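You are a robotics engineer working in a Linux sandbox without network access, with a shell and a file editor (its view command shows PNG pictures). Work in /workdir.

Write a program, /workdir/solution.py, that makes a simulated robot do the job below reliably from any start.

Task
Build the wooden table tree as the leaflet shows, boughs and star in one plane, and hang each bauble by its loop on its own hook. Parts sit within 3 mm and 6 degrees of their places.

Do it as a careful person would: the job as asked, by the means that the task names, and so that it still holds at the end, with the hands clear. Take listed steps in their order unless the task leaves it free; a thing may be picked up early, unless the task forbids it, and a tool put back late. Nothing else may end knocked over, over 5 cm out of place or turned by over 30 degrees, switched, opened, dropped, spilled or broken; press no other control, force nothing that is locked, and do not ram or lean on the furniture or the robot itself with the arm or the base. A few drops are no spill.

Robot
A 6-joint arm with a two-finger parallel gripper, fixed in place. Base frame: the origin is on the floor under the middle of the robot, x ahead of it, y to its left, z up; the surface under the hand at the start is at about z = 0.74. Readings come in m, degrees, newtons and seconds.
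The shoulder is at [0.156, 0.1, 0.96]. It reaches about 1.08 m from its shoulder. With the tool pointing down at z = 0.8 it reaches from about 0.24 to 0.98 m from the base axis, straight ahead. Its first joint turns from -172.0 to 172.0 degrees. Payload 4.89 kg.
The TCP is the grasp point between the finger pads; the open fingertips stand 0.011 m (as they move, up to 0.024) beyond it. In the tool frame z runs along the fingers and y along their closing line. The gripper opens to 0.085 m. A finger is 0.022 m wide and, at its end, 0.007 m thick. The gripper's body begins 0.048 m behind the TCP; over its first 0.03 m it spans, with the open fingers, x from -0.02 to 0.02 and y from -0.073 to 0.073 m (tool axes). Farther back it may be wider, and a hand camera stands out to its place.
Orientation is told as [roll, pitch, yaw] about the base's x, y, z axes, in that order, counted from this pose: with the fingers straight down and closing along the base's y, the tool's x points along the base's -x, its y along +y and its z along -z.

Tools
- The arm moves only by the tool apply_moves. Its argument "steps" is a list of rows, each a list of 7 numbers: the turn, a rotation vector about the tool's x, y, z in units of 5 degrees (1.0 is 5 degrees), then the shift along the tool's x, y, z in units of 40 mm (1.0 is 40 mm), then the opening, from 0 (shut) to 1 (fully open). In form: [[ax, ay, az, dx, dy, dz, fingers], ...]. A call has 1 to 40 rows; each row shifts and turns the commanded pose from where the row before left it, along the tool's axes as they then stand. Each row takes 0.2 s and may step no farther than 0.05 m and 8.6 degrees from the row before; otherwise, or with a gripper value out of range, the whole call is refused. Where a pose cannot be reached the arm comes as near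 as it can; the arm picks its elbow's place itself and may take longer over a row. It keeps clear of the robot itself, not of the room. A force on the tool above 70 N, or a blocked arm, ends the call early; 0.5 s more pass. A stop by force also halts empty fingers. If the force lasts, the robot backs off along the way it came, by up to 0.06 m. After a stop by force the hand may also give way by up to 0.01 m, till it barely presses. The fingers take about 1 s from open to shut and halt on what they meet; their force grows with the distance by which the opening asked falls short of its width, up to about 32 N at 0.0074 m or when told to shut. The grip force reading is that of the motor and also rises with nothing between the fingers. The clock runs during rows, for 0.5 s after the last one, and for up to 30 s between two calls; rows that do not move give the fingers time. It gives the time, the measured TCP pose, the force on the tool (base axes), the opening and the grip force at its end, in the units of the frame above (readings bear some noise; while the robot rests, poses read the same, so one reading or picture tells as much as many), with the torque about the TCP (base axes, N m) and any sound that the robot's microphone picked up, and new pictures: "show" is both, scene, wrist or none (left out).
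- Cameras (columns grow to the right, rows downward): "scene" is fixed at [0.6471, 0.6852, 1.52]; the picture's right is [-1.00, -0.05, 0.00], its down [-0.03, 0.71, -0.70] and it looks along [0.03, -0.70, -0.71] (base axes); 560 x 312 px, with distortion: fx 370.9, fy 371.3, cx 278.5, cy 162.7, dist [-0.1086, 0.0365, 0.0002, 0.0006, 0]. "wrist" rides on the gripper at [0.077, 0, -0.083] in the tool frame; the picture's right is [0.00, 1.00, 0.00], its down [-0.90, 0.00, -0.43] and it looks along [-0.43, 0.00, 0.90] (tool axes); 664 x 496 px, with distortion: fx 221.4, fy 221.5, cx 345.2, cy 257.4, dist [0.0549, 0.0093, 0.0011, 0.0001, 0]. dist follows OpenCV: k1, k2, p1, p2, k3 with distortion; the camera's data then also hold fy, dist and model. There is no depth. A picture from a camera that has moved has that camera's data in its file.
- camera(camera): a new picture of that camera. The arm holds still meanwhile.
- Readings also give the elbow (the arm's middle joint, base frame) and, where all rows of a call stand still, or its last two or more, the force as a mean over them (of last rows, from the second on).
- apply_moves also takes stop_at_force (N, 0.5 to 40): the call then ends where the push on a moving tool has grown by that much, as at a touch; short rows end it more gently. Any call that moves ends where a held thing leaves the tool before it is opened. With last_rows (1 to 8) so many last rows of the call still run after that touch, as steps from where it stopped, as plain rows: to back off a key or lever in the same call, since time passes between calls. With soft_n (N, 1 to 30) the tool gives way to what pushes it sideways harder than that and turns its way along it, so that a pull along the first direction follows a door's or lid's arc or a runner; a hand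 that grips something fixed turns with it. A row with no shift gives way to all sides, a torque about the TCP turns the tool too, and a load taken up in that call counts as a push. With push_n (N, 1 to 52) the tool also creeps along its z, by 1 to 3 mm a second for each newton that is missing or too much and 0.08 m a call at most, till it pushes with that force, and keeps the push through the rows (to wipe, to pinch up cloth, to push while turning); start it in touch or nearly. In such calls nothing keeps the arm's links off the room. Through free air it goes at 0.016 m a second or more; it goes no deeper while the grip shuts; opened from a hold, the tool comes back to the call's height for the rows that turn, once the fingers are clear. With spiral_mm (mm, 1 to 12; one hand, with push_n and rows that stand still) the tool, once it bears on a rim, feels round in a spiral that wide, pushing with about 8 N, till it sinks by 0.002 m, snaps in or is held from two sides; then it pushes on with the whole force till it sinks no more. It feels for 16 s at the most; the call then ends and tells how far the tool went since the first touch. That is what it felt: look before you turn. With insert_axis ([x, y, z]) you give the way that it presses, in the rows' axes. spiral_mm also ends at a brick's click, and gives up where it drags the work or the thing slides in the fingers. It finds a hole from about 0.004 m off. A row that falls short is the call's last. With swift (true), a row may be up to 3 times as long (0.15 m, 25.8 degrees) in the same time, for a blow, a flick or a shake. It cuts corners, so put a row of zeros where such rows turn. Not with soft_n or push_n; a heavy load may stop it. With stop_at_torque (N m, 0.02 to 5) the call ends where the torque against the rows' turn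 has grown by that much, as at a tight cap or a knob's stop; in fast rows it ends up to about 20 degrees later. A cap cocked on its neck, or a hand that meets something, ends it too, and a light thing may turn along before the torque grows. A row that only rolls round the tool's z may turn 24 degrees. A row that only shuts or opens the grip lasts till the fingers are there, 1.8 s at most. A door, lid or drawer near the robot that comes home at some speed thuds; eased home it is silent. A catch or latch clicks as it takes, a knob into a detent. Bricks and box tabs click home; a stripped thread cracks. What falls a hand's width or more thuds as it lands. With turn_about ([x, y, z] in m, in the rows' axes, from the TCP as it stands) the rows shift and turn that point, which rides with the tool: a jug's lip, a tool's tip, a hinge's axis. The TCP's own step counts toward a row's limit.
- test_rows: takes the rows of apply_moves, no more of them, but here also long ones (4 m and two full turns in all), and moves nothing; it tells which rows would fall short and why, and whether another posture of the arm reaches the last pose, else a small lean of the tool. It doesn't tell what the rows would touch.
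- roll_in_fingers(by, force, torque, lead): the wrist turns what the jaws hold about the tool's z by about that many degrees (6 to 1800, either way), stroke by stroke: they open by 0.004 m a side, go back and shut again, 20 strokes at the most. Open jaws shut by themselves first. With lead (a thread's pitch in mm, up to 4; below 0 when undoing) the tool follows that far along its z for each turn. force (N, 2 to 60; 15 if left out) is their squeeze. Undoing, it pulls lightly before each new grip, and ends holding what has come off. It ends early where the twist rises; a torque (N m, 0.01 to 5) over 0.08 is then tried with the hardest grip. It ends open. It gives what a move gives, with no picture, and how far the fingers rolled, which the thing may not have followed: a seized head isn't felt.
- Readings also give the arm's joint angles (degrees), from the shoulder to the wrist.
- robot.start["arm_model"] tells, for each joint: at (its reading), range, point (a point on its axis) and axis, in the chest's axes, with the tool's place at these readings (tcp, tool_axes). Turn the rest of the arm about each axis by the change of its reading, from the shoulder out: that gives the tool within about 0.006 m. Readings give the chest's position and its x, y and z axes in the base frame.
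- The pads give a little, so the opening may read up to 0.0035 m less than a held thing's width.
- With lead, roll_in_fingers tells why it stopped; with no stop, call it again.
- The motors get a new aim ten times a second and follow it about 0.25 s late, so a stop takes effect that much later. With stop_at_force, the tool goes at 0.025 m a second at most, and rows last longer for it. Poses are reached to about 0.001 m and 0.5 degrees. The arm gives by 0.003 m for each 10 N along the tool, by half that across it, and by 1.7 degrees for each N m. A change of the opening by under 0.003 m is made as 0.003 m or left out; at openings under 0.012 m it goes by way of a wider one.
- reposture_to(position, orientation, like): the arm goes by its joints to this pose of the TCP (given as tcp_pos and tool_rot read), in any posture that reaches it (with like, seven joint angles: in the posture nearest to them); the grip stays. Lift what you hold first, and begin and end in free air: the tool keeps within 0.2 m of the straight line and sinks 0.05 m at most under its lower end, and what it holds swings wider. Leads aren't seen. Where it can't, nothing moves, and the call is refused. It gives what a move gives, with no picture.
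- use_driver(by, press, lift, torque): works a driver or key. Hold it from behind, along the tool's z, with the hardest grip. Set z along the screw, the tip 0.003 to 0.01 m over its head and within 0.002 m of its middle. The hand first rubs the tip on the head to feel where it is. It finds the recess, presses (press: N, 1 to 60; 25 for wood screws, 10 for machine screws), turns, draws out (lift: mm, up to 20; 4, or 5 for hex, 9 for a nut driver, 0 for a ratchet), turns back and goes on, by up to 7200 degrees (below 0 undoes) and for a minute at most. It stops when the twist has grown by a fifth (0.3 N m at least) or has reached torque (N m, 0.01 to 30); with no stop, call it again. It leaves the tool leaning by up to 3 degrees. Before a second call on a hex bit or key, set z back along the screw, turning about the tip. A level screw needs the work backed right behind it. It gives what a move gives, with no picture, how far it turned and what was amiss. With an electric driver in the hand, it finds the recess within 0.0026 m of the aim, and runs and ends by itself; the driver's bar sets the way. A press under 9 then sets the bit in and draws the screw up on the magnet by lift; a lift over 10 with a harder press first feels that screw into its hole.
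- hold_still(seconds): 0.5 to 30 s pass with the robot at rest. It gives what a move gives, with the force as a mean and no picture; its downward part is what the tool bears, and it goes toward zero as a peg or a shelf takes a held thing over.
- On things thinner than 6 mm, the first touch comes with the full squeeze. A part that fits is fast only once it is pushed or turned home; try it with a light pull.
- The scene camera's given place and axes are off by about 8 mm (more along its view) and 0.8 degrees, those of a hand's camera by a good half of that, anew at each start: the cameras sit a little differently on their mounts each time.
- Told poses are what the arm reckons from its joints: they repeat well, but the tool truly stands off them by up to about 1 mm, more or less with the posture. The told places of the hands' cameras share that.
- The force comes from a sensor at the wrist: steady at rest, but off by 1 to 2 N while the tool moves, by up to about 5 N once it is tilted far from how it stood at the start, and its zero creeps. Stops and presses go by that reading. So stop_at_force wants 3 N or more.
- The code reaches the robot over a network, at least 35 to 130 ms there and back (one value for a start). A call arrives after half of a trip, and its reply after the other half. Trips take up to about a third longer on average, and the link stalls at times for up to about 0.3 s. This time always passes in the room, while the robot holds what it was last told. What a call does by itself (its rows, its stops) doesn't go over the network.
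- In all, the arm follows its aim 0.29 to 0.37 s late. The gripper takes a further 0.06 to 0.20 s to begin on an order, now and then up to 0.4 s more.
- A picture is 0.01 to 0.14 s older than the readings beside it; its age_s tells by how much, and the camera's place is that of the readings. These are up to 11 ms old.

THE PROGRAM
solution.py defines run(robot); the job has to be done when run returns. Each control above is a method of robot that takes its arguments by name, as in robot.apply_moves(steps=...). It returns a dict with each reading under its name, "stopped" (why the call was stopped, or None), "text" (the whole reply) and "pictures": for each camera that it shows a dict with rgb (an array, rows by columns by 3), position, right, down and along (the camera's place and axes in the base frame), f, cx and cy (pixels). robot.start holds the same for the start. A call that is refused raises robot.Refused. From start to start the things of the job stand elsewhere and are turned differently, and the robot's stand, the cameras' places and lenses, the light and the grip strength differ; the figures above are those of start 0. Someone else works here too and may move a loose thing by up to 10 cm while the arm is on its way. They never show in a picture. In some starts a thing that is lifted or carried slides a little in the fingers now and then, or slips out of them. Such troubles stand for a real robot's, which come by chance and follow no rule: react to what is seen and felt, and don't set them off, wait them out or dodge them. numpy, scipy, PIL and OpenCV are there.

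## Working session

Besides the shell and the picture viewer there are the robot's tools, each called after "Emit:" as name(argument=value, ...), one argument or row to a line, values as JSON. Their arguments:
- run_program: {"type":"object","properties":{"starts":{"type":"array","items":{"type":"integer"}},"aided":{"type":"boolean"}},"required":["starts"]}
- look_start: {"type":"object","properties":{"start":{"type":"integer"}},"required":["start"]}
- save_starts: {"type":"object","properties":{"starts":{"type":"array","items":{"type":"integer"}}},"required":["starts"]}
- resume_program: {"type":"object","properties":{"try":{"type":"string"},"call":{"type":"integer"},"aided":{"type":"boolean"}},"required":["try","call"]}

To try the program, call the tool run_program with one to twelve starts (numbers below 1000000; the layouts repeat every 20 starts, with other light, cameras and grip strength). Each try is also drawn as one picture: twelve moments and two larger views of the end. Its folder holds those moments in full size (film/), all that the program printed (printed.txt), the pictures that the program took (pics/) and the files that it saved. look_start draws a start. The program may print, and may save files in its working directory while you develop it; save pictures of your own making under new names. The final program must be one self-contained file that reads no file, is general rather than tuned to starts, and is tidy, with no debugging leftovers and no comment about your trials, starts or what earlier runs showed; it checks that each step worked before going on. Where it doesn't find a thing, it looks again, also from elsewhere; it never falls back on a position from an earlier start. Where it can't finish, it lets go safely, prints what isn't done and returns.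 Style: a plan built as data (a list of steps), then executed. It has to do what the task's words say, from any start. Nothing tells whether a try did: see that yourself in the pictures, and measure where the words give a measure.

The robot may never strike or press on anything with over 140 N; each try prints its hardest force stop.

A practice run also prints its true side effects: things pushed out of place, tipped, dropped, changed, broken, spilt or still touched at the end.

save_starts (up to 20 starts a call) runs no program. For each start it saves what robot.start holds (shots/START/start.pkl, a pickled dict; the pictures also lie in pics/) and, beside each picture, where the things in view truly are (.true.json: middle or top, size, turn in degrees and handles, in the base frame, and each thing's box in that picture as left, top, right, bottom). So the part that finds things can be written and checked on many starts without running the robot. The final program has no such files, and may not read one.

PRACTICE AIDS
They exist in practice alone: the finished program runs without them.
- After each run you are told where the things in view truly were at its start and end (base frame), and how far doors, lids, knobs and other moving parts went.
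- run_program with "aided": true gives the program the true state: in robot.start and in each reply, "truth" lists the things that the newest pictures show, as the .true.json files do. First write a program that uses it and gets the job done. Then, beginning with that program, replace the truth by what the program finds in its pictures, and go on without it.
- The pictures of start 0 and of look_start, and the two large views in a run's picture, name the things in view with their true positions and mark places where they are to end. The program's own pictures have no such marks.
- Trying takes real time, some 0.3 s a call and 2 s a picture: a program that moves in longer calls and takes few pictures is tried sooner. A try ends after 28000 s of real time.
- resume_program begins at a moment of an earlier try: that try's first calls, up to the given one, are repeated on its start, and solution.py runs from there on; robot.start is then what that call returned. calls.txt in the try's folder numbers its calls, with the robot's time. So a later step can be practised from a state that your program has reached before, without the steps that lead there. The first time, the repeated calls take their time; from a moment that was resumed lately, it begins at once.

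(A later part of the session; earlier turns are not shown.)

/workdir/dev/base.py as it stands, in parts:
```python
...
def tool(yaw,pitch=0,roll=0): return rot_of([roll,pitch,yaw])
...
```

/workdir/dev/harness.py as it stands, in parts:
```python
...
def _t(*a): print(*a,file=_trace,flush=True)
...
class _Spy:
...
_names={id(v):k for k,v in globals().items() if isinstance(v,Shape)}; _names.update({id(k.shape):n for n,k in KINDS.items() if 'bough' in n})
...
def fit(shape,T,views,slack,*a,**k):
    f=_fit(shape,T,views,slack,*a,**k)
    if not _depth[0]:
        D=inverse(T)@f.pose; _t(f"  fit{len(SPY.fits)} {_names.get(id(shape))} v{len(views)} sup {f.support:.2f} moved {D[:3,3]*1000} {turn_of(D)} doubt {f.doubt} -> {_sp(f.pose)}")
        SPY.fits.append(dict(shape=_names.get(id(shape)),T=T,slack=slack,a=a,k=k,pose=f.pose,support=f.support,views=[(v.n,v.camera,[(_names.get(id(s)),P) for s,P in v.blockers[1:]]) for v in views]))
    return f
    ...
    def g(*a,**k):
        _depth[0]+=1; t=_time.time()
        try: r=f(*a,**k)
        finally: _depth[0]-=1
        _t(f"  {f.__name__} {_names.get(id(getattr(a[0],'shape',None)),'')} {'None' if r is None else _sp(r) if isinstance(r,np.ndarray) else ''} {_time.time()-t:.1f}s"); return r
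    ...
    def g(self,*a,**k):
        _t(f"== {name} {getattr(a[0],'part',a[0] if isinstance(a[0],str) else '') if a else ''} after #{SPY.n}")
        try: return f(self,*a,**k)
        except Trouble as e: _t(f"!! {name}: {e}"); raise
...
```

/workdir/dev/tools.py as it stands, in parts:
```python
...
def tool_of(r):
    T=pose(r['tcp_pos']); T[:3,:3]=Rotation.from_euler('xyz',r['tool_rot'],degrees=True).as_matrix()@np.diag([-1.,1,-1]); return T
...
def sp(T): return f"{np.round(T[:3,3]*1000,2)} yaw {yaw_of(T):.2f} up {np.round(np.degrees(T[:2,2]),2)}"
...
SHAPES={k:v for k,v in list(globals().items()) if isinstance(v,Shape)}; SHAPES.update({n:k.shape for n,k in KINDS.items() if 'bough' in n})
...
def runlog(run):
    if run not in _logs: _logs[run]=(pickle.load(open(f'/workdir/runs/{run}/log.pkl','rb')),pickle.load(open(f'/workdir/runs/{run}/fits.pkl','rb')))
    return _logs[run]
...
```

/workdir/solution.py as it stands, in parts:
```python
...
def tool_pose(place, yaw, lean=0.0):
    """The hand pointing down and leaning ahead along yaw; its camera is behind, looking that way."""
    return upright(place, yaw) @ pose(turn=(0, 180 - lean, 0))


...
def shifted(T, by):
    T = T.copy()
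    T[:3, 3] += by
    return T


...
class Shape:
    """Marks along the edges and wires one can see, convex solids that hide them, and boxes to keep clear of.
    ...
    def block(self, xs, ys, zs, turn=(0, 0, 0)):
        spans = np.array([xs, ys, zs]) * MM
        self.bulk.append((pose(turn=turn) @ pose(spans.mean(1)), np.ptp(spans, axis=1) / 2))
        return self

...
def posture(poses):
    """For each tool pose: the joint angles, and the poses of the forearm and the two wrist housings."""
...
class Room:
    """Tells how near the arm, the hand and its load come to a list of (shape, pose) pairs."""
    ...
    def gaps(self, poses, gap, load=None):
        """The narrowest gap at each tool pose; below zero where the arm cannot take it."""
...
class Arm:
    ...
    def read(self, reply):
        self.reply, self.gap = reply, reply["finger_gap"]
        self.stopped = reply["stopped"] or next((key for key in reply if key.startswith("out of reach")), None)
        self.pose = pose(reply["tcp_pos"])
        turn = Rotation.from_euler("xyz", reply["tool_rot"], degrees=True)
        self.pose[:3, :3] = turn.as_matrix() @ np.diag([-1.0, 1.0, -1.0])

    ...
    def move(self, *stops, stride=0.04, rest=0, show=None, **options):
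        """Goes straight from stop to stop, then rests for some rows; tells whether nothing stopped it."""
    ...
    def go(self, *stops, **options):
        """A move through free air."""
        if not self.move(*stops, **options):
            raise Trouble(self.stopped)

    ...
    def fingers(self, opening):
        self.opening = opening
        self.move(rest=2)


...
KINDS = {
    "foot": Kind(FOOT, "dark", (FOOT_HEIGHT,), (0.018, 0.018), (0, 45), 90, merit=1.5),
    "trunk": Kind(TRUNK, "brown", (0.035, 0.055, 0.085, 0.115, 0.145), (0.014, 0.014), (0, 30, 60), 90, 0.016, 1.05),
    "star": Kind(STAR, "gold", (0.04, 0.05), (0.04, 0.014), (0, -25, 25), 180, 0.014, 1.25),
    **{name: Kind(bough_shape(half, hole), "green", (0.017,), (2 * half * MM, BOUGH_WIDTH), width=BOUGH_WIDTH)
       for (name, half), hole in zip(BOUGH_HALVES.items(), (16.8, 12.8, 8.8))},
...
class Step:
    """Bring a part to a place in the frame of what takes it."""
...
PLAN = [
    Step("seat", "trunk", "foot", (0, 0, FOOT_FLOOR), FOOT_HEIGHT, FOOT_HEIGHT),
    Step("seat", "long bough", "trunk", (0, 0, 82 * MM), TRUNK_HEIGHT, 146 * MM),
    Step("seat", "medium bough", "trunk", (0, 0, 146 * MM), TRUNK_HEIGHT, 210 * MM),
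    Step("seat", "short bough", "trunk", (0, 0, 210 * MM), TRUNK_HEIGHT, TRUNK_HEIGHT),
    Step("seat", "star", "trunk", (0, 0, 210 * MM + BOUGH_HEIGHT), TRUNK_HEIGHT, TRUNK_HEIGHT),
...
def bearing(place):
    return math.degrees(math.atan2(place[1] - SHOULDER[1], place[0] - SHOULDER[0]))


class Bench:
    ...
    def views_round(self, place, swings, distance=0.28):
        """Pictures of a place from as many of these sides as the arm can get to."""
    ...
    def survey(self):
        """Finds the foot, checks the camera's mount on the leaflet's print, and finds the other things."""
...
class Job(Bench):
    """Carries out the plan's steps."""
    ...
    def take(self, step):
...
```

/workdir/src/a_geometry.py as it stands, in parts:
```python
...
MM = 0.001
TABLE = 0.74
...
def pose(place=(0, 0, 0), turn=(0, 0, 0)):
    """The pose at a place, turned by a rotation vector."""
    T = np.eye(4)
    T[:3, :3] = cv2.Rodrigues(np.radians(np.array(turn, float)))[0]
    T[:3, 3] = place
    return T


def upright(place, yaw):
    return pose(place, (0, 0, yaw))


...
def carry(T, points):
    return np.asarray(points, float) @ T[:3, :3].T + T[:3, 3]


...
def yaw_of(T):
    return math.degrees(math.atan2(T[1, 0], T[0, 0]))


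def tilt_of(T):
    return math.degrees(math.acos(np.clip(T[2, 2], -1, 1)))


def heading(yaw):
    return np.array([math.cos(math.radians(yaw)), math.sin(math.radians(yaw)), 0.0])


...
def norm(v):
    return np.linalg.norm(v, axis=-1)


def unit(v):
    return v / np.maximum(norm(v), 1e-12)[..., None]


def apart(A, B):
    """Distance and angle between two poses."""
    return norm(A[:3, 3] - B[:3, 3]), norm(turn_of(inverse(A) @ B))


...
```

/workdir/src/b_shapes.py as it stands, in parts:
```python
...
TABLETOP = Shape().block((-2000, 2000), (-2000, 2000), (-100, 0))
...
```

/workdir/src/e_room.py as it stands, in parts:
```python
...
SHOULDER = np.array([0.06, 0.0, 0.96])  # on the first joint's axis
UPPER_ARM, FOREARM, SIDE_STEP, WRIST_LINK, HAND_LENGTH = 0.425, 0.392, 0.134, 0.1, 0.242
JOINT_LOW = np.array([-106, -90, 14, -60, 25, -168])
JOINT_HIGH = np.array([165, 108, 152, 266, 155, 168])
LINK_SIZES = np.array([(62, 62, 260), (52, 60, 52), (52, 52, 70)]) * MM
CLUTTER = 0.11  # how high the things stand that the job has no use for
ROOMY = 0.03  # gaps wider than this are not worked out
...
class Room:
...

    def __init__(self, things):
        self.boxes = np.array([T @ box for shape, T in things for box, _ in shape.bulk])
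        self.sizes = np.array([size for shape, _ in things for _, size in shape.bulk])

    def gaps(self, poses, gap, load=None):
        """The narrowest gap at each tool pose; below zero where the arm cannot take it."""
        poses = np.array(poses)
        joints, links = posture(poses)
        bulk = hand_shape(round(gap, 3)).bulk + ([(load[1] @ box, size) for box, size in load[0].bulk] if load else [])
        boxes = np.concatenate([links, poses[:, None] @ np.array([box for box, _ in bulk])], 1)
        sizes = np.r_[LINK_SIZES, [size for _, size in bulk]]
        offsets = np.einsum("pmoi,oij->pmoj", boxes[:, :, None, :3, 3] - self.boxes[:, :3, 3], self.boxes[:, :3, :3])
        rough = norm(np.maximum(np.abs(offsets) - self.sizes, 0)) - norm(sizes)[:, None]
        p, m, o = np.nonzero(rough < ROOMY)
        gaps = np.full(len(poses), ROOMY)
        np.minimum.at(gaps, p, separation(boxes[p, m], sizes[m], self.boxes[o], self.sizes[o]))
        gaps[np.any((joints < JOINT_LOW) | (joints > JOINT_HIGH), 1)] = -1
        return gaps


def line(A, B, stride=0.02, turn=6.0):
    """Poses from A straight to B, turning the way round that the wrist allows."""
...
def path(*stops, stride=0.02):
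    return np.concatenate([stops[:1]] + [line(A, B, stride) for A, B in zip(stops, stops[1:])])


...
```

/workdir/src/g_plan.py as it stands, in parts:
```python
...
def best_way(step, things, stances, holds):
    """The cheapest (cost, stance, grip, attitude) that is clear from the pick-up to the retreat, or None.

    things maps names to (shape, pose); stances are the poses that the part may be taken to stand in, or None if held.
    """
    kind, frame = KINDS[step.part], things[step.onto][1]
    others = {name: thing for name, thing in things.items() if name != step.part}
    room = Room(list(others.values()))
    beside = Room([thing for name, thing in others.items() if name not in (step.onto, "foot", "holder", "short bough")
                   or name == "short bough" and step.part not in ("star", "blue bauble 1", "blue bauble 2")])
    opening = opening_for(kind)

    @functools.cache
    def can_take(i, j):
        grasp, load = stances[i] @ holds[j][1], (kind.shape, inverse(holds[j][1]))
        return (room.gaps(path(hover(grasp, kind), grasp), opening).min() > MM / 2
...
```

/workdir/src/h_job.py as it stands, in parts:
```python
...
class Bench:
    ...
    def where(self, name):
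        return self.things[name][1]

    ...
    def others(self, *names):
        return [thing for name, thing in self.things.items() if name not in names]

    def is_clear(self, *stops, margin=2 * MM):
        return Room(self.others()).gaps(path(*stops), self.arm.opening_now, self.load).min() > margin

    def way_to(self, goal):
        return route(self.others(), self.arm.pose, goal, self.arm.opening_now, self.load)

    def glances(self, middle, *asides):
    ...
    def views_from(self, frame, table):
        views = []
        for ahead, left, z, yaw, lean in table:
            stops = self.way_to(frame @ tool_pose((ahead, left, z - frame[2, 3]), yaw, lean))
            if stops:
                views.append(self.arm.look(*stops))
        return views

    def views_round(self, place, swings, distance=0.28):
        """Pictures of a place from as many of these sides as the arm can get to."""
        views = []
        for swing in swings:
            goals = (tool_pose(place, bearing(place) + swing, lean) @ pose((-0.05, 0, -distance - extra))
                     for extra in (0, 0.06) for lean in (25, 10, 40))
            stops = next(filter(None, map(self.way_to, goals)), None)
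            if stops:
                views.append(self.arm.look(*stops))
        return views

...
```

Emit:
run_program(
  starts=[6,7,8,9,10,11,12,13],
  aided=true,
)

```text
start 6: the program ran to its end; ended at 398 s after 146 calls; force stops 0; side effects: none; picture: runs/017_start6/film.png
truly, at the start (base frame, m): round tree foot middle [0.629, -0.082, 0.758], turned -87.0 degrees; stepped tree trunk middle [0.852, 0.022, 0.878], turned -142.0 degrees; tree star middle [0.487, -0.27, 0.802], turned -144.0 degrees; long fir bough middle [0.843, 0.247, 0.757], turned -41.0 degrees; looped red bauble middle [0.408, -0.109, 0.785], turned -144.0 degrees; looped red bauble middle [0.359, -0.145, 0.785], turned -144.0 degrees; medium fir bough middle [0.752, 0.176, 0.757], turned 124.0 degrees; looped silver bauble middle [0.441, -0.155, 0.785], turned -144.0 degrees; looped silver bauble middle [0.392, -0.19, 0.785], turned -144.0 degrees; short fir bough middle [0.692, 0.149, 0.757], turned -44.0 degrees; looped blue bauble middle [0.474, -0.2, 0.785], turned -144.0 degrees; looped blue bauble middle [0.425, -0.235, 0.785], turned -144.0 degrees; dimpled bauble board middle [0.433, -0.196, 0.753], turned -144.0 degrees; tree leaflet middle [0.781, -0.294, 0.873], turned -135.0 degrees
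truly, at the end (base frame, m): round tree foot middle [0.627, -0.081, 0.758], turned -88.0 degrees; stepped tree trunk middle [0.627, -0.081, 0.879], turned -178.0 degrees; tree star middle [0.628, -0.081, 1.026], turned -178.0 degrees; long fir bough middle [0.627, -0.081, 0.845], turned 2.0 degrees; looped red bauble middle [0.752, -0.076, 0.81], turned -178.0 degrees; looped red bauble middle [0.502, -0.086, 0.81], turned 4.0 degrees; medium fir bough middle [0.627, -0.081, 0.909], turned -178.0 degrees; looped silver bauble middle [0.721, -0.078, 0.874], turned 3.0 degrees; looped silver bauble middle [0.392, -0.19, 0.785], turned -144.0 degrees; short fir bough middle [0.628, -0.081, 0.973], turned 2.0 degrees; looped blue bauble middle [0.474, -0.2, 0.785], turned -144.0 degrees; looped blue bauble middle [0.425, -0.235, 0.785], turned -144.0 degrees; trunk holder block middle [0.852, 0.022, 0.755], turned -142.0 degrees; tree leaflet middle [0.781, -0.294, 0.873], turned -135.0 degrees; dimpled bauble board middle [0.433, -0.196, 0.753], turned -144.0 degrees; pen pot middle [1.119, 0.009, 0.789], turned -135.0 degrees
Trying again: there is no clear way
Trying again: there is no clear way
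Trying again: there is no clear way
Trying again: there is no clear way
Stopped: the silver bauble 2 could not be put in its place
Not done: silver bauble 2, blue bauble 1, blue bauble 2

start 7: the program ran to its end; ended at 229 s after 75 calls; force stops 0; side effects: bt short is still touched; picture: runs/017_start7/film.png
truly, at the start (base frame, m): round tree foot middle [0.554, -0.084, 0.758], turned -19.0 degrees; stepped tree trunk middle [0.833, -0.005, 0.878], turned -152.0 degrees; tree star middle [0.475, -0.347, 0.802], turned -131.0 degrees; long fir bough middle [0.832, 0.209, 0.757], turned 111.0 degrees; looped red bauble middle [0.361, -0.209, 0.785], turned -131.0 degrees; looped red bauble middle [0.321, -0.254, 0.785], turned -131.0 degrees; medium fir bough middle [0.713, 0.158, 0.757], turned -32.0 degrees; looped silver bauble middle [0.403, -0.246, 0.785], turned -131.0 degrees; looped silver bauble middle [0.364, -0.291, 0.785], turned -131.0 degrees; short fir bough middle [0.654, 0.04, 0.757], turned -36.0 degrees; looped blue bauble middle [0.445, -0.282, 0.785], turned -131.0 degrees; looped blue bauble middle [0.406, -0.328, 0.785], turned -131.0 degrees; tree leaflet middle [0.73, -0.344, 0.873], turned -137.0 degrees; dimpled bauble board middle [0.405, -0.287, 0.753], turned -131.0 degrees
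truly, at the end (base frame, m): round tree foot middle [0.555, -0.084, 0.758], turned -20.0 degrees; stepped tree trunk middle [0.555, -0.084, 0.879], turned -110.0 degrees; tree star middle [0.475, -0.347, 0.802], turned -131.0 degrees; long fir bough middle [0.555, -0.084, 0.845], turned -110.0 degrees; looped red bauble middle [0.361, -0.209, 0.785], turned -131.0 degrees; looped red bauble middle [0.321, -0.254, 0.785], turned -131.0 degrees; medium fir bough middle [0.555, -0.084, 0.909], turned 71.0 degrees; looped silver bauble middle [0.403, -0.246, 0.785], turned -131.0 degrees; looped silver bauble middle [0.364, -0.291, 0.785], turned -131.0 degrees; short fir bough middle [0.654, 0.039, 0.807], turned -36.0 degrees; looped blue bauble middle [0.445, -0.282, 0.785], turned -131.0 degrees; looped blue bauble middle [0.406, -0.328, 0.785], turned -131.0 degrees; trunk holder block middle [0.833, -0.005, 0.755], turned -152.0 degrees; capless gold bauble middle [0.93, 0.289, 0.782], turned -135.0 degrees; tree leaflet middle [0.73, -0.344, 0.873], turned -137.0 degrees; capless gold bauble middle [0.886, 0.332, 0.782], turned -135.0 degrees
Trying again: there is no clear way
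Trying again: there is no clear way
Trying again: there is no clear way
Trying again: there is no clear way
Stopped: the short bough could not be put in its place
Not done: short bough, star, red bauble 1, red bauble 2, silver bauble 1, silver bauble 2, blue bauble 1, blue bauble 2

start 8: the program ran to its end; ended at 238 s after 73 calls; force stops 0; side effects: bt short is still touched; picture: runs/017_start8/film.png
truly, at the start (base frame, m): round tree foot middle [0.647, -0.015, 0.758], turned -138.0 degrees; stepped tree trunk middle [0.945, -0.035, 0.878], turned -142.0 degrees; tree star middle [0.488, -0.224, 0.802], turned -145.0 degrees; long fir bough middle [0.859, 0.255, 0.757], turned -52.0 degrees; looped red bauble middle [0.411, -0.062, 0.785], turned -145.0 degrees; looped red bauble middle [0.361, -0.097, 0.785], turned -145.0 degrees; medium fir bough middle [0.83, 0.171, 0.757], turned -55.0 degrees; looped silver bauble middle [0.443, -0.108, 0.785], turned -145.0 degrees; looped silver bauble middle [0.394, -0.143, 0.785], turned -145.0 degrees; short fir bough middle [0.692, 0.141, 0.757], turned -58.0 degrees; looped blue bauble middle [0.475, -0.154, 0.785], turned -145.0 degrees; looped blue bauble middle [0.426, -0.188, 0.785], turned -145.0 degrees
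truly, at the end (base frame, m): round tree foot middle [0.647, -0.015, 0.758], turned -138.0 degrees; stepped tree trunk middle [0.647, -0.015, 0.879], turned -48.0 degrees; tree star middle [0.488, -0.224, 0.802], turned -145.0 degrees; long fir bough middle [0.647, -0.015, 0.845], turned 42.0 degrees; looped red bauble middle [0.411, -0.062, 0.785], turned -145.0 degrees; looped red bauble middle [0.361, -0.097, 0.785], turned -145.0 degrees; medium fir bough middle [0.647, -0.014, 0.909], turned 42.0 degrees; looped silver bauble middle [0.443, -0.108, 0.785], turned -145.0 degrees; looped silver bauble middle [0.394, -0.143, 0.785], turned -145.0 degrees; short fir bough middle [0.693, 0.141, 0.806], turned -58.0 degrees; looped blue bauble middle [0.475, -0.154, 0.785], turned -145.0 degrees; looped blue bauble middle [0.426, -0.188, 0.785], turned -145.0 degrees; trunk holder block middle [0.945, -0.035, 0.755], turned -142.0 degrees; capless gold bauble middle [0.957, 0.403, 0.782], turned -135.0 degrees; capless gold bauble middle [0.913, 0.447, 0.782], turned -135.0 degrees; capless gold bauble middle [1.001, 0.359, 0.782], turned -135.0 degrees
Trying again: there is no clear way
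Trying again: there is no clear way
Trying again: there is no clear way
Trying again: there is no clear way
Stopped: the short bough could not be put in its place
Not done: short bough, star, red bauble 1, red bauble 2, silver bauble 1, silver bauble 2, blue bauble 1, blue bauble 2

start 9: the program ran to its end; ended at 525 s after 178 calls; force stops 0; side effects: none; picture: runs/017_start9/film.png
truly, at the start (base frame, m): round tree foot middle [0.633, -0.118, 0.758], turned -68.0 degrees; stepped tree trunk middle [0.822, -0.04, 0.878], turned -130.0 degrees; tree star middle [0.54, -0.307, 0.802], turned -137.0 degrees; long fir bough middle [0.893, 0.156, 0.757], turned -38.0 degrees; looped red bauble middle [0.44, -0.158, 0.785], turned -137.0 degrees; looped red bauble middle [0.396, -0.199, 0.785], turned -137.0 degrees; medium fir bough middle [0.813, 0.114, 0.757], turned -29.0 degrees; looped silver bauble middle [0.478, -0.199, 0.785], turned -137.0 degrees; looped silver bauble middle [0.435, -0.24, 0.785], turned -137.0 degrees; short fir bough middle [0.581, 0.084, 0.757], turned 29.0 degrees; looped blue bauble middle [0.517, -0.239, 0.785], turned -137.0 degrees; looped blue bauble middle [0.473, -0.281, 0.785], turned -137.0 degrees; dimpled bauble board middle [0.476, -0.24, 0.753], turned -137.0 degrees
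truly, at the end (base frame, m): round tree foot middle [0.633, -0.118, 0.758], turned -68.0 degrees; stepped tree trunk middle [0.633, -0.118, 0.879], turned -68.0 degrees; tree star middle [0.633, -0.118, 1.026], turned -159.0 degrees; long fir bough middle [0.633, -0.118, 0.845], turned 22.0 degrees; looped red bauble middle [0.748, -0.072, 0.81], turned 25.0 degrees; looped red bauble middle [0.517, -0.164, 0.81], turned -159.0 degrees; medium fir bough middle [0.633, -0.118, 0.909], turned 22.0 degrees; looped silver bauble middle [0.719, -0.083, 0.874], turned 19.0 degrees; looped silver bauble middle [0.547, -0.152, 0.874], turned -159.0 degrees; short fir bough middle [0.633, -0.118, 0.973], turned 22.0 degrees; looped blue bauble middle [0.69, -0.096, 0.938], turned 17.0 degrees; looped blue bauble middle [0.577, -0.141, 0.938], turned -159.0 degrees; dimpled bauble board middle [0.476, -0.24, 0.753], turned -137.0 degrees; tree leaflet middle [0.796, -0.29, 0.873], turned -135.0 degrees; trunk holder block middle [0.822, -0.04, 0.755], turned -129.0 degrees
The tree is built and its baubles hang.

start 10: the program ran to its end; ended at 540 s after 182 calls; force stops 0; side effects: none; picture: runs/017_start10/film.png
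truly, at the start (base frame, m): round tree foot middle [0.553, -0.127, 0.758], turned -51.0 degrees; stepped tree trunk middle [0.899, -0.095, 0.878], turned -107.0 degrees; tree star middle [0.453, -0.309, 0.802], turned -135.0 degrees; long fir bough middle [0.965, 0.091, 0.757], turned -46.0 degrees; looped red bauble middle [0.348, -0.163, 0.785], turned -135.0 degrees; looped red bauble middle [0.306, -0.206, 0.785], turned -135.0 degrees; medium fir bough middle [0.782, 0.116, 0.757], turned 164.0 degrees; looped silver bauble middle [0.388, -0.203, 0.785], turned -135.0 degrees; looped silver bauble middle [0.346, -0.245, 0.785], turned -135.0 degrees; short fir bough middle [0.715, 0.008, 0.757], turned -36.0 degrees; looped blue bauble middle [0.428, -0.242, 0.785], turned -135.0 degrees; looped blue bauble middle [0.385, -0.285, 0.785], turned -135.0 degrees
truly, at the end (base frame, m): round tree foot middle [0.553, -0.127, 0.758], turned -51.0 degrees; stepped tree trunk middle [0.553, -0.127, 0.879], turned -50.0 degrees; tree star middle [0.553, -0.127, 1.026], turned -140.0 degrees; long fir bough middle [0.553, -0.127, 0.845], turned 40.0 degrees; looped red bauble middle [0.457, -0.207, 0.81], turned -143.0 degrees; medium fir bough middle [0.553, -0.127, 0.909], turned -140.0 degrees; looped silver bauble middle [0.481, -0.186, 0.874], turned -137.0 degrees; short fir bough middle [0.553, -0.127, 0.973], turned -140.0 degrees; looped blue bauble middle [0.506, -0.166, 0.938], turned -140.0 degrees; dimpled bauble board middle [0.387, -0.244, 0.753], turned -135.0 degrees; tree leaflet middle [0.737, -0.367, 0.873], turned -139.0 degrees
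The tree is built and its baubles hang.

start 11: the program ran to its end; ended at 502 s after 177 calls; force stops 0; side effects: none; picture: runs/017_start11/film.png
truly, at the start (base frame, m): round tree foot middle [0.653, -0.21, 0.758], turned 177.0 degrees; stepped tree trunk middle [0.888, -0.113, 0.878], turned -172.0 degrees; tree star middle [0.526, -0.384, 0.802], turned -137.0 degrees; long fir bough middle [0.942, 0.04, 0.757], turned -55.0 degrees; looped red bauble middle [0.427, -0.234, 0.785], turned -137.0 degrees; looped red bauble middle [0.384, -0.275, 0.785], turned -137.0 degrees; medium fir bough middle [0.761, 0.075, 0.757], turned -45.0 degrees; looped silver bauble middle [0.466, -0.275, 0.785], turned -137.0 degrees; looped silver bauble middle [0.422, -0.316, 0.785], turned -137.0 degrees; short fir bough middle [0.696, 0.013, 0.757], turned 168.0 degrees; looped blue bauble middle [0.504, -0.316, 0.785], turned -137.0 degrees; looped blue bauble middle [0.46, -0.357, 0.785], turned -137.0 degrees
truly, at the end (base frame, m): round tree foot middle [0.653, -0.209, 0.758], turned 177.0 degrees; stepped tree trunk middle [0.653, -0.209, 0.879], turned 177.0 degrees; tree star middle [0.653, -0.209, 1.026], turned -93.0 degrees; long fir bough middle [0.653, -0.209, 0.845], turned 87.0 degrees; looped red bauble middle [0.66, -0.085, 0.81], turned 86.0 degrees; looped red bauble middle [0.647, -0.333, 0.81], turned -106.0 degrees; medium fir bough middle [0.653, -0.209, 0.909], turned 87.0 degrees; looped silver bauble middle [0.657, -0.117, 0.874], turned 86.0 degrees; looped silver bauble middle [0.649, -0.302, 0.874], turned -94.0 degrees; short fir bough middle [0.653, -0.21, 0.973], turned -93.0 degrees; looped blue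 bauble middle [0.656, -0.149, 0.938], turned 87.0 degrees; looped blue bauble middle [0.65, -0.27, 0.938], turned -96.0 degrees; tree leaflet middle [0.774, -0.431, 0.873], turned -136.0 degrees; dimpled bauble board middle [0.463, -0.317, 0.753], turned -137.0 degrees; trunk holder block middle [0.888, -0.113, 0.755], turned -172.0 degrees
The tree is built and its baubles hang.

start 12: the program ran to its end; ended at 509 s after 175 calls; force stops 0; side effects: none; picture: runs/017_start12/film.png
truly, at the start (base frame, m): round tree foot middle [0.652, -0.094, 0.758], turned -167.0 degrees; stepped tree trunk middle [0.952, -0.072, 0.878], turned -163.0 degrees; tree star middle [0.582, -0.317, 0.802], turned -119.0 degrees; long fir bough middle [0.898, 0.166, 0.757], turned -30.0 degrees; looped red bauble middle [0.442, -0.204, 0.785], turned -119.0 degrees; looped red bauble middle [0.412, -0.257, 0.785], turned -119.0 degrees; medium fir bough middle [0.863, 0.092, 0.757], turned -45.0 degrees; looped silver bauble middle [0.491, -0.232, 0.785], turned -119.0 degrees; looped silver bauble middle [0.461, -0.284, 0.785], turned -119.0 degrees; short fir bough middle [0.722, 0.077, 0.757], turned -37.0 degrees; looped blue bauble middle [0.539, -0.259, 0.785], turned -119.0 degrees; looped blue bauble middle [0.51, -0.311, 0.785], turned -119.0 degrees; dimpled bauble board middle [0.501, -0.272, 0.753], turned -119.0 degrees; tree leaflet middle [0.799, -0.363, 0.873], turned -132.0 degrees
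truly, at the end (base frame, m): round tree foot middle [0.652, -0.094, 0.758], turned -167.0 degrees; stepped tree trunk middle [0.652, -0.094, 0.879], turned -167.0 degrees; tree star middle [0.652, -0.094, 1.026], turned 104.0 degrees; long fir bough middle [0.652, -0.094, 0.845], turned 104.0 degrees; looped red bauble middle [0.623, 0.027, 0.81], turned 103.0 degrees; looped red bauble middle [0.682, -0.215, 0.81], turned 102.0 degrees; medium fir bough middle [0.652, -0.094, 0.909], turned 104.0 degrees; looped silver bauble middle [0.631, -0.004, 0.874], turned 106.0 degrees; looped silver bauble middle [0.673, -0.185, 0.875], turned 102.0 degrees; short fir bough middle [0.652, -0.094, 0.973], turned 104.0 degrees; looped blue bauble middle [0.638, -0.035, 0.938], turned 104.0 degrees; looped blue bauble middle [0.666, -0.154, 0.938], turned 104.0 degrees; tree leaflet middle [0.799, -0.363, 0.873], turned -132.0 degrees; dimpled bauble board middle [0.501, -0.272, 0.753], turned -119.0 degrees; trunk holder block middle [0.952, -0.072, 0.755], turned -163.0 degrees
The tree is built and its baubles hang.

start 13: the program ran to its end; ended at 362 s after 121 calls; force stops 0; side effects: bt red1 is still touched; picture: runs/017_start13/film.png
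truly, at the start (base frame, m): round tree foot middle [0.273, -0.503, 0.758], turned -162.0 degrees; stepped tree trunk middle [0.474, -0.698, 0.878], turned -168.0 degrees; tree star middle [0.054, -0.553, 0.802], turned 180.0 degrees; long fir bough middle [0.577, -0.542, 0.757], turned 97.0 degrees; looped red bauble middle [0.084, -0.376, 0.785], turned 180.0 degrees; looped red bauble middle [0.024, -0.376, 0.785], turned 180.0 degrees; medium fir bough middle [0.506, -0.512, 0.757], turned -95.0 degrees; looped silver bauble middle [0.084, -0.432, 0.785], turned 180.0 degrees; looped silver bauble middle [0.024, -0.432, 0.785], turned 180.0 degrees; short fir bough middle [0.424, -0.469, 0.757], turned -102.0 degrees; looped blue bauble middle [0.084, -0.488, 0.785], turned 180.0 degrees; looped blue bauble middle [0.024, -0.488, 0.785], turned 180.0 degrees; dimpled bauble board middle [0.054, -0.461, 0.753], turned 180.0 degrees; tree leaflet middle [0.167, -0.782, 0.873], turned 177.0 degrees; trunk holder block middle [0.474, -0.698, 0.755], turned -168.0 degrees
truly, at the end (base frame, m): round tree foot middle [0.272, -0.506, 0.758], turned -162.0 degrees; stepped tree trunk middle [0.272, -0.506, 0.879], turned -72.0 degrees; tree star middle [0.273, -0.506, 1.026], turned 19.0 degrees; long fir bough middle [0.272, -0.506, 0.845], turned -162.0 degrees; looped red bauble middle [0.391, -0.466, 0.81], turned -161.0 degrees; looped red bauble middle [0.024, -0.375, 0.836], turned 180.0 degrees; medium fir bough middle [0.273, -0.506, 0.909], turned 18.0 degrees; looped silver bauble middle [0.084, -0.432, 0.785], turned 180.0 degrees; looped silver bauble middle [0.024, -0.432, 0.785], turned 180.0 degrees; short fir bough middle [0.272, -0.506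, 0.973], turned 18.0 degrees; looped blue bauble middle [0.084, -0.488, 0.785], turned 180.0 degrees; looped blue bauble middle [0.024, -0.488, 0.785], turned 180.0 degrees; dimpled bauble board middle [0.054, -0.461, 0.753], turned 180.0 degrees; tree leaflet middle [0.167, -0.782, 0.873], turned 177.0 degrees
Trying again: there is no clear way
Trying again: there is no clear way
Trying again: there is no clear way
Trying again: there is no clear way
Stopped: the red bauble 2 could not be put in its place
Not done: red bauble 2, silver bauble 1, silver bauble 2, blue bauble 1, blue bauble 2
```

```bash
cd /workdir; tail -qn1 runs/017_*/trace.txt | tr '\n' ' '
cat > dev/replay.py <<'EOF'
import sys,pickle,os,types
# replays a logged run through its own solution.py and saves every route() question
def load(run):
    src=open(f'/workdir/runs/{run}/solution.py').read().split('\nimport pickle as _pickle')[0]
    m=types.ModuleType('sol'); sys.modules['sol']=m; exec(compile(src,'sol','exec'),m.__dict__); return m
class Done(Exception): pass
class Fake:
    class Refused(Exception): pass
    def __init__(s,run): s.L=pickle.load(open(f'/workdir/runs/{run}/log.pkl','rb')); s.start=s.L[0]; s.n=0
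    def __getattr__(s,name):
        def call(**kw):
            s.n+=1
            if s.n>=len(s.L): raise Done
            return s.L[s.n]
        return call
if __name__=='__main__':
  for run in sys.argv[1:]:
    m=load(run); R=Fake(run); Q=[]; r0=m.route
    names={id(v):k for k,v in m.__dict__.items() if isinstance(v,m.Shape)}; names.update({id(k.shape):n for n,k in m.KINDS.items() if 'bough' in n})
    def route(things,start,goal,gap,load):
        r=r0(things,start,goal,gap,load); Q.append(dict(n=R.n,things=[(names[id(s)],T) for s,T in things],start=start,goal=goal,gap=gap,load=load and (names[id(load[0])],load[1]),ok=r is not None)); return r
    m.route=route
    try: m.run(R)
    except Done: pass
    pickle.dump(Q,open(f'/workdir/runs/{run}/routes.pkl','wb'))
EOF
(python dev/replay.py 017_start6 017_start7 017_start9 017_start10 >/dev/null & python dev/replay.py 017_start8 017_start13 017_start11 017_start12 > /dev/null; wait)
cat > dev/t29.py <<'EOF'
exec(open('dev/tools.py').read())
for run in ('017_start6','017_start7','017_start8','017_start13'):
    q=pickle.load(open(f'runs/{run}/routes.pkl','rb'))[-1]; th=[(SHAPES[s],T) for s,T in q['things']]; ld=q['load'] and (SHAPES[q['load'][0]],q['load'][1])
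    print(run,q['n'],q['load'] and q['load'][0],'gaps',Room(th).gaps([q['start'],q['goal']],q['gap'],ld)*1000)
    for T in (q['start'],q['goal']):
        print('   ',sp(T),posture(T[None])[0].round(0),[(s,round(Room([(SHAPES[s],P)]).gaps([T],q['gap'],ld)[0]*1000)) for s,P in q['things'] if Room([(SHAPES[s],P)]).gaps([T],q['gap'],ld)[0]<.025])
        print('      up',Room(th).gaps([shifted(T,h*Z) for h in np.arange(0,.33,.03)],q['gap'],ld)*1000)
EOF
python dev/t29.py
```

```text
real 629s cpu 65s real 630s cpu 47s real 657s cpu 50s real 461s cpu 54s real 479s cpu 43s real 334s cpu 34s real 364s cpu 48s real 659s cpu 68s 017_start6 145 None gaps [-1000.    13.]
    [752.7 -69.8 934.9] yaw 0.20 up [-29.31  -6.39] [[-12.  51.  45.  67. 103. 169.]] [('TABLETOP', -1000), ('LEAFLET', -1000), ('FOOT', -1000), ('HOLDER', -1000), ('BOARD', -1000), ('BAUBLE', -1000), ('BAUBLE', -1000), ('BAUBLE', -1000), ('TRUNK', -1000), ('long bough', -1000), ('medium bough', -1000), ('short bough', -1000), ('STAR', -1000), ('BAUBLE', -1000), ('BAUBLE', -1000), ('BAUBLE', -1000)]
      up [-1000. -1000. -1000. -1000. -1000. -1000. -1000. -1000. -1000. -1000. -1000. -1000.]
    [ 388.06 -192.35  844.03] yaw -144.18 up [23.23 16.77] [[ -71.   -1.  145.  134.   61. -110.]] [('BAUBLE', 13), ('BAUBLE', 18)]
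      up [13. 30. 30. 30. 30. 30. 30. 30. 30. 30. 30. 30.]
017_start7 74 short bough gaps [20.05 30.  ]
    [663.4  31.9 819.1] yaw -36.30 up [-23.18  16.53] [[ -14.   40.   83.   95.   80. -161.]] [('long bough', 20)]
      up [20.05 14.81 14.61 30.   30.   30.   30.   30.   30.   30.   30.   30.  ]
    [ 550.05  -96.34 1071.31] yaw -109.53 up [ 9.48 27.06] [[ -41.   -0.  103.   90.   62. -114.]] []
      up [30. 30. 30. 30. 30. 30. 30. 30. 30. 30. 30. 30.]
017_start8 72 short bough gaps [25.93 30.  ]
    [686.3 150.9 819.4] yaw 121.70 up [ 15.22 -24.27] [[ 12.  36. 104. 151. 118.  67.]] []
      up [25.93 11.13 11.55 20.4  20.45 30.   30.   30.   30.   30.   30.   30.  ]
    [ 638.54  -22.61 1071.75] yaw -138.47 up [21.51 18.92] [[-27.   1. 107. 120.  62. -66.]] []
      up [30. 30. 30. 30. 30. 30. 30. 30. 30. 30. 30. 30.]
017_start13 120 BAUBLE gaps [25.63 22.36]
    [  27.  -375.9  843.6] yaw -1.10 up [-24.39   0.47] [[-100.    6.  141.  151.  115.   80.]] []
      up [25.63 30.   30.   30.   30.   30.   30.   30.   30.   30.   30.   30.  ]
    [ 121.3  -554.18  893.41] yaw -165.82 up [21.22 14.56] [[-105.   24.   97.  100.   73. -125.]] [('long bough', 22)]
      up [22.36 30.   30.   30.   30.   30.   30.   30.   30.   30.   30.   30.  ]
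```

```bash
cd /workdir && python - <<'EOF'
p='src/e_room.py'; s=open(p).read()
s=s.replace('''JOINT_LOW = np.array([-106, -90, 14, -60, 25, -168])
JOINT_HIGH = np.array([165, 108, 152, 266, 155, 168])
''','''JOINT_LOW = np.array([-106.5, -90, 11, -63, 22, -171])  # the first keeps the forearm off the stand's mast
JOINT_HIGH = np.array([168, 110, 155, 269, 158, 171])
JOINT_SPARE = np.array([0.5, 2, 3, 3, 3, 8])  # what a plan leaves for corrections
''')
s=s.replace('''    def __init__(self, things):
        self.boxes''','''    def __init__(self, things, spare=0.0):
        self.low, self.high = JOINT_LOW + spare * JOINT_SPARE, JOINT_HIGH - spare * JOINT_SPARE
        self.boxes''')
s=s.replace('''        gaps = np.full(len(poses), ROOMY)
''','''        gaps = np.minimum(np.minimum(joints - self.low, self.high - joints).min(1) * 0.01, ROOMY)
''').replace('''        gaps[np.any((joints < JOINT_LOW) | (joints > JOINT_HIGH), 1)] = -1
''','')
a=s.index("def route(")
s=s[:a]+'''def waypoints(end):
    """Poses by way of which to get to or from a pose, each with whether it is close to being straight above it."""
    outward = (end[:3, 3] - SHOULDER) * (1, 1, 0)
    bases = [end, end @ pose((0, 0, -0.06))] + [shifted(end, 0.05 * heading(yaw_of(end) + turn)) for turn in (0, 90, 180, 270)]
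    bases += [shifted(end, -0.5 * max(norm(outward) - 0.5, 0.1) * unit(outward))]
    bases += [upright(SHOULDER, turn) @ pose(-SHOULDER) @ shifted(end, 0.55 * unit(outward) - outward) for turn in (0, -25, 25)]
    return [(shifted(base, (z - base[2, 3]) * Z), norm((base - end)[:2, 3]) < 0.07) for base in bases
            for z in [base[2, 3]] + [z for z in (0.91, 0.96, 1.03, 1.1, 1.17) if z > base[2, 3] + 0.02]]


def route(things, start, goal, gap, load):
    """The stops of a short and roomy way between two tool poses, or None.

    Low down it only rises from the start and sinks to the goal, since not all on the table is known.
    """
    room, lofty = Room(things), Room(things + [(TABLETOP, pose((0, 0, TABLE + CLUTTER)))])
    nodes, columns = [start, goal], [0, 1]
    for column, end in enumerate((start, goal)):
        for node, above in waypoints(end)[1:]:
            nodes.append(node)
            columns.append(column if above else None)
    gaps, places = room.gaps(nodes, gap, load), np.array(nodes)[:, :3, 3]
    usable = np.flatnonzero(np.where(np.equal(columns, None), lofty.gaps(nodes, gap, load), gaps) > min(*gaps[:2], 4 * MM) - MM)

    def tightness(i, j):
        """The detour that it is worth to avoid this leg."""
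        poses = line(nodes[i], nodes[j])
        wanted = np.min([gaps[k] - MM + 0.1 * np.maximum(norm(poses[:, :3, 3] - places[k]) - 0.06, 0) for k in (0, 1)], 0)
        distance, angle = apart(nodes[i], nodes[j])
        low = columns[i] == columns[j] is not None or (distance < 0.12 and angle < 20 and j == 1)
        found = (room if low else lofty).gaps(poses, gap, load)
        if np.any(found < np.minimum(wanted, 4 * MM)):
            return math.inf
        return 30 * max(np.max(np.minimum(wanted, 0.025) - found), 0)

    queue, reached = [(0.0, 0.0, True, [0])], set()
    while queue and gaps[1] > 0:
        estimate, length, checked, way = heapq.heappop(queue)
        if way[-1] in reached:
            continue
        if not checked:
            extra = tightness(*way[-2:])
            if extra < math.inf:
                heapq.heappush(queue, (estimate + extra, length + extra, True, way))
        elif way[-1] == 1:
            return [nodes[i] for i in way[1:]]
        else:
            reached.add(way[-1])
            for i in usable:
                further = length + 0.03 + norm(places[i] - places[way[-1]])
                heapq.heappush(queue, (further + 1.3 * norm(places[i] - places[1]), further, False, way + [i]))
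    return None
'''
open(p,'w').write(s)
p='src/g_plan.py'; s=open(p).read()
s=s.replace("room = Room(list(others.values()))","room = Room(list(others.values()), 0.4 if stances is None else 1.0)")
open(p,'w').write(s)
p='src/h_job.py'; s=open(p).read()
s=s.replace('''    def way_to(self, goal):
        return route(self.others(), self.arm.pose, goal, self.arm.opening_now, self.load)
''','''    def way_to(self, goal, margin=0.0):
        if self.is_clear(goal, margin=margin):
            return route(self.others(), self.arm.pose, goal, self.arm.opening_now, self.load)
''')
s=s.replace("yaw, lean))\n            if stops:","yaw, lean), 0.015)\n            if stops:")
s=s.replace("stops = next(filter(None, map(self.way_to, goals)), None)","stops = next(filter(None, (self.way_to(goal, 0.02) for goal in goals)), None)")
open(p,'w').write(s)
EOF
cat > dev/t30.py <<'EOF'
exec(open('dev/tools.py').read())
import time
for run in sys.argv[1:]:
    Q=pickle.load(open(f'runs/{run}/routes.pkl','rb')); out=[]; seen=set()
    for q in Q:
        key=q['goal'].round(3).tobytes()
        if key in seen: continue
        seen.add(key)
        th=[(SHAPES[s],T) for s,T in q['things']]; ld=q['load'] and (SHAPES[q['load'][0]],q['load'][1]); t=time.time()
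        r=route(th,q['start'],q['goal'],q['gap'],ld); t=time.time()-t
        if r is None: out.append(f"#{q['n']}:None({q['ok']},{t:.1f}s,{Room(th).gaps([q['goal']],q['gap'],ld)[0]*1000:.0f})"); continue
        P=path(q['start'],*r); g=Room(th).gaps(P,q['gap'],ld); ln=norm(np.diff(P[:,:3,3],axis=0)).sum()
        if t>1 or not q['ok'] or g.min()<min(g[0],g[-1],.015)-.003: out.append(f"#{q['n']}:{len(r)}st {ln:.2f}m g{g.min()*1000:.0f} {t:.1f}s")
    print(run,len(seen),' | '.join(out),flush=True)
EOF
(python dev/t30.py 017_start6 017_start7 017_start9 017_start10 & python dev/t30.py 017_start8 017_start13 017_start11 017_start12; wait)
```

```text
017_start8 18 #69:4st 0.43m g26 0.4s
017_start6 30 #110:4st 0.63m g22 1.0s | #117:4st 0.66m g13 1.2s | #134:4st 0.56m g23 1.8s | #142:4st 0.61m g13 1.3s
017_start7 18 #31:4st 0.73m g14 3.4s | #49:4st 0.62m g20 2.4s | #71:3st 0.41m g20 0.2s
017_start13 25 #7:None(False,0.0s,-32) | #31:3st 0.68m g12 1.5s | #48:3st 0.62m g20 2.5s | #65:5st 0.51m g10 2.6s | #112:3st 0.57m g13 1.2s | #117:4st 0.76m g13 4.2s
017_start11 38 
017_start12 38 #48:3st 0.58m g20 1.4s | #66:3st 0.53m g20 1.3s
017_start9 38 #105:4st 0.60m g19 2.7s | #113:4st 0.57m g13 1.8s | #131:4st 0.61m g22 3.6s | #139:4st 0.58m g13 2.3s | #157:3st 0.56m g23 2.4s | #165:4st 0.60m g13 2.5s
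017_start10 38 #36:4st 0.71m g13 1.4s | #53:4st 0.65m g20 2.0s | #117:3st 0.62m g13 1.5s | #135:3st 0.54m g23 2.6s | #143:4st 0.72m g13 5.8s | #161:3st 0.62m g17 3.9s | #169:4st 0.64m g13 4.2s
```

```bash
cd /workdir && for r in runs/015_* runs/017_*; do echo "$r: search $(grep -c '== search' $r/trace.txt) slid: $(awk '/^== (take|seat|hang)/{p=$3} /load SLID/{printf "%s%s%s%s%s%s ",p,$3,$4,$5,$6,$7}' $r/trace.txt | cut -c1-200)"; done; cat > dev/t31.py <<'EOF'
import pickle,sys,numpy as np,re
# calls used per seat/hang, and moves of things by others
for run in sys.argv[1:]:
    t=open(f'{run}/trace.txt').read(); parts=re.split(r'\n== ',t); out=''
    for p in parts:
        if p.startswith('seat'): out+=f" {p.split()[1][:4]}:{len(re.findall(r'    #',p))}"
    print(run[5:],out)
EOF
python dev/t31.py runs/015_* runs/017_*
```

```text
runs/015_start2: search 0 slid: 
runs/015_start3: search 1 slid: 
runs/015_start4: search 3 slid: trunk[-0.98-0.271.1][ long[-1.46-0.6-4.38][0.31 medium[-1.91-0.69-3.94][0.5 silver[-0.540.582.1][-7.75 
runs/015_start5: search 0 slid: trunk[1.8-0.05-3.36][-0.11 medium[0.440.29-4.47][-0.25 star[1.410.57-0.18][ star[0.45-1.181.89][-0.98 
runs/017_start10: search 0 slid: 
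runs/017_start11: search 0 slid: 
runs/017_start12: search 0 slid: star[2.16-0.02-2.21][ red[-0.09-0.654.09][-8.940.09 red[-0.020.172.02][-6.140.25 
runs/017_start13: search 0 slid: 
runs/017_start6: search 0 slid: 
runs/017_start7: search 0 slid: long[-1.99-0.03-3.51][-0.162.68 
runs/017_start8: search 0 slid: 
runs/017_start9: search 0 slid: 
015_start2  trun:10 long:10 medi:11 shor:10 star:10
015_start3  trun:11 long:1 long:11 medi:10 shor:11 star:10
015_start4  trun:11 long:10 medi:10 shor:10 star:11
015_start5  trun:10 long:10 medi:11 shor:10 star:10
017_start10  trun:17 long:10 medi:10 shor:10 star:10
017_start11  trun:10 long:10 medi:11 shor:11 star:16
017_start12  trun:11 long:11 medi:11 shor:13 star:10
017_start13  trun:13 long:10 medi:10 shor:10 star:10
017_start6  trun:13 long:11 medi:13 shor:10 star:11
017_start7  trun:12 long:11 medi:10 shor:0 shor:0 shor:0 shor:0
017_start8  trun:10 long:10 medi:11 shor:0 shor:0 shor:0 shor:0
017_start9  trun:11 long:11 medi:10 shor:11 star:10
```

```bash
cd /workdir && cat > dev/t32.py <<'EOF'
exec(open('dev/tools.py').read())
import re
# in-hand estimate against truth, at each check_load
for run in sys.argv[1:]:
    L,F=runlog(run); last=None; out=[]
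    T=open(f'runs/{run}/trace.txt').read().split('\n'); fits=[]
    for l in T:
        m=re.match(r'  fit(\d+) ',l)
        if m: fits.append(int(m[1]))
        m=re.match(r'  load (SLID)? ?\[(.*?)\]',l)
        if m:
            c=[F[i] for i in fits[-2:] if tuple(F[i]['slack'][:2]) in ((.3,1.5),(2,2),(.5,2),(1.5,2))]
            f=c[-1] if len(c)==1 or c[-1]['support']>c[0]['support']+.08 else c[0]
            n=f['views'][-1][0]; tool=tool_of(L[n]); P=tool@f['pose']; h={'TRUNK':.133,'STAR':.0363,'BAUBLE':.0094}.get(f['shape'],.017)
            cen=carry(P,h*Z); tr=min(L[n]['truth'],key=lambda t:norm(np.array(t['centre'])-cen)+(0 if f['shape'][:4].lower() in t['name'] and 'block' not in t['name'] else 1))
            e=(cen-tr['centre'])@P[:3,:3]*1000
            if norm(e)>2.2 or m[1] or f['support']<.65: out.append(f"#{n} {f['shape'][:4]} {f['support']:.2f} e{np.round(e,1)} t{tilt_of(P):.0f}/{tr['tilt']}{' S' if m[1] else ''}".replace('  ',' '))
            fits=[]
    print(run,' | '.join(out))
EOF
python dev/t32.py 017_start6 017_start7 017_start8 017_start9 017_start10 017_start11 017_start12 017_start13
```

```text
017_start6 
017_start7 #38 long 0.68 e[-0.6 0.1 -0.7] t3/2 S
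017_start8 
017_start9 #108 BAUB 0.65 e[ 1.7 -0. -1.8] t14/14 | #110 BAUB 0.74 e[ 2.4 -0.2 -1.7] t20/19 | #160 BAUB 0.66 e[ 1.9 -0.7 -1.6] t5/5 | #162 BAUB 0.63 e[ 2.4 -0.8 -1.4] t1/2
017_start10 #94 STAR 0.75 e[ 0.9 0.8 -2. ] t0/0 | #112 BAUB 0.64 e[ 1. -0.6 -1.2] t10/11 | #164 BAUB 0.79 e[ 1.8 -0.5 -1.3] t1/2 | #166 BAUB 0.84 e[ 1.3 -0.9 -1.8] t1/2
017_start11 
017_start12 #19 TRUN 0.86 e[-2. -1.1 -0.1] t1/0 | #93 STAR 0.87 e[ 0.3 0.1 -0.2] t6/6 S | #110 BAUB 0.67 e[ 2.7 -0.7 -0.3] t9/10 S | #112 BAUB 0.61 e[ 2.8 -0.6 0.6] t1/1 | #122 BAUB 0.67 e[ 2.6 -0.1 -1.2] t6/6 S | #124 BAUB 0.67 e[ 2.8 0. -1.4] t0/0 | #146 BAUB 0.67 e[ 1.9 0.2 -1.3] t6/6
017_start13 
```

```bash
cd /workdir
cat > dev/x7.py <<'EOF'
def _x(robot):
    job=Job(robot); job.survey(); rng=np.random.default_rng(int(robot.start['tcp_pos'][0]*1e4)); a=job.arm; drops=[]
    f=job.where('foot')
    for step in PLAN[:5]+PLAN[5::2]:
        try:
            if step.part=='trunk': W=dict(job.things)
            frame=f@pose((0,0,.006)); 
            job.things.setdefault('_',(Shape().block((0,1),(0,1),(0,1)),frame))
            job.take(Step('seat',step.part,'_',(0,0,0.2),0.2,0.2) if step.action=='seat' else Step('seat',step.part,'_',(0,0,0.15),0.1,0.1))
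            top={'trunk':0.83}.get(step.part,0.95 if step.action=='hang' else 1.03)
            goal=tool_pose((*(f[:2,3]+(rng.uniform(-.1,.1,2) if step.action=='hang' else 0)),top+(0.115 if step.part=='trunk' else .03)),bearing(f[:3,3])+rng.uniform(-70,70),180-tilt_of(a.pose))
            P=path(a.pose,*job.way_to(goal)); k=int(len(P)*rng.uniform(.15,.95))
            a.go(*P[1:k:3],P[k],stride=.06); T=a.pose@job.load[1]; a.fingers(0.05); job.load=None; a.move(rest=5)
            n0=SPY.n; V=job.views_round(np.r_[T[:2,3],TABLE],(-45,0,45))
            drops.append(dict(part=step.part,at=T,views=[v.n for v in V],mount=a.mount,things={k:(_names.get(id(s)),P) for k,(s,P) in job.things.items() if k!='_'}))
            t=[t for t in a.reply['truth'] if step.part.split()[0] in t['name'] and 'block' not in t['name'] and 'capless' not in t['name']]
            _t('DROP',step.part,T[:3,3].round(3),[(x['centre'],x['yaw'],x['tilt'],x['foot_top_z']) for x in t])
        except Exception as e: _t('fail',step.part,_tb.format_exc()); job.load=None
    _pickle.dump(drops,open('drops.pkl','wb'))
_run=_x
EOF
cat src/*.py dev/harness.py dev/x7.py > solution.py
```

```text
(no output)
```

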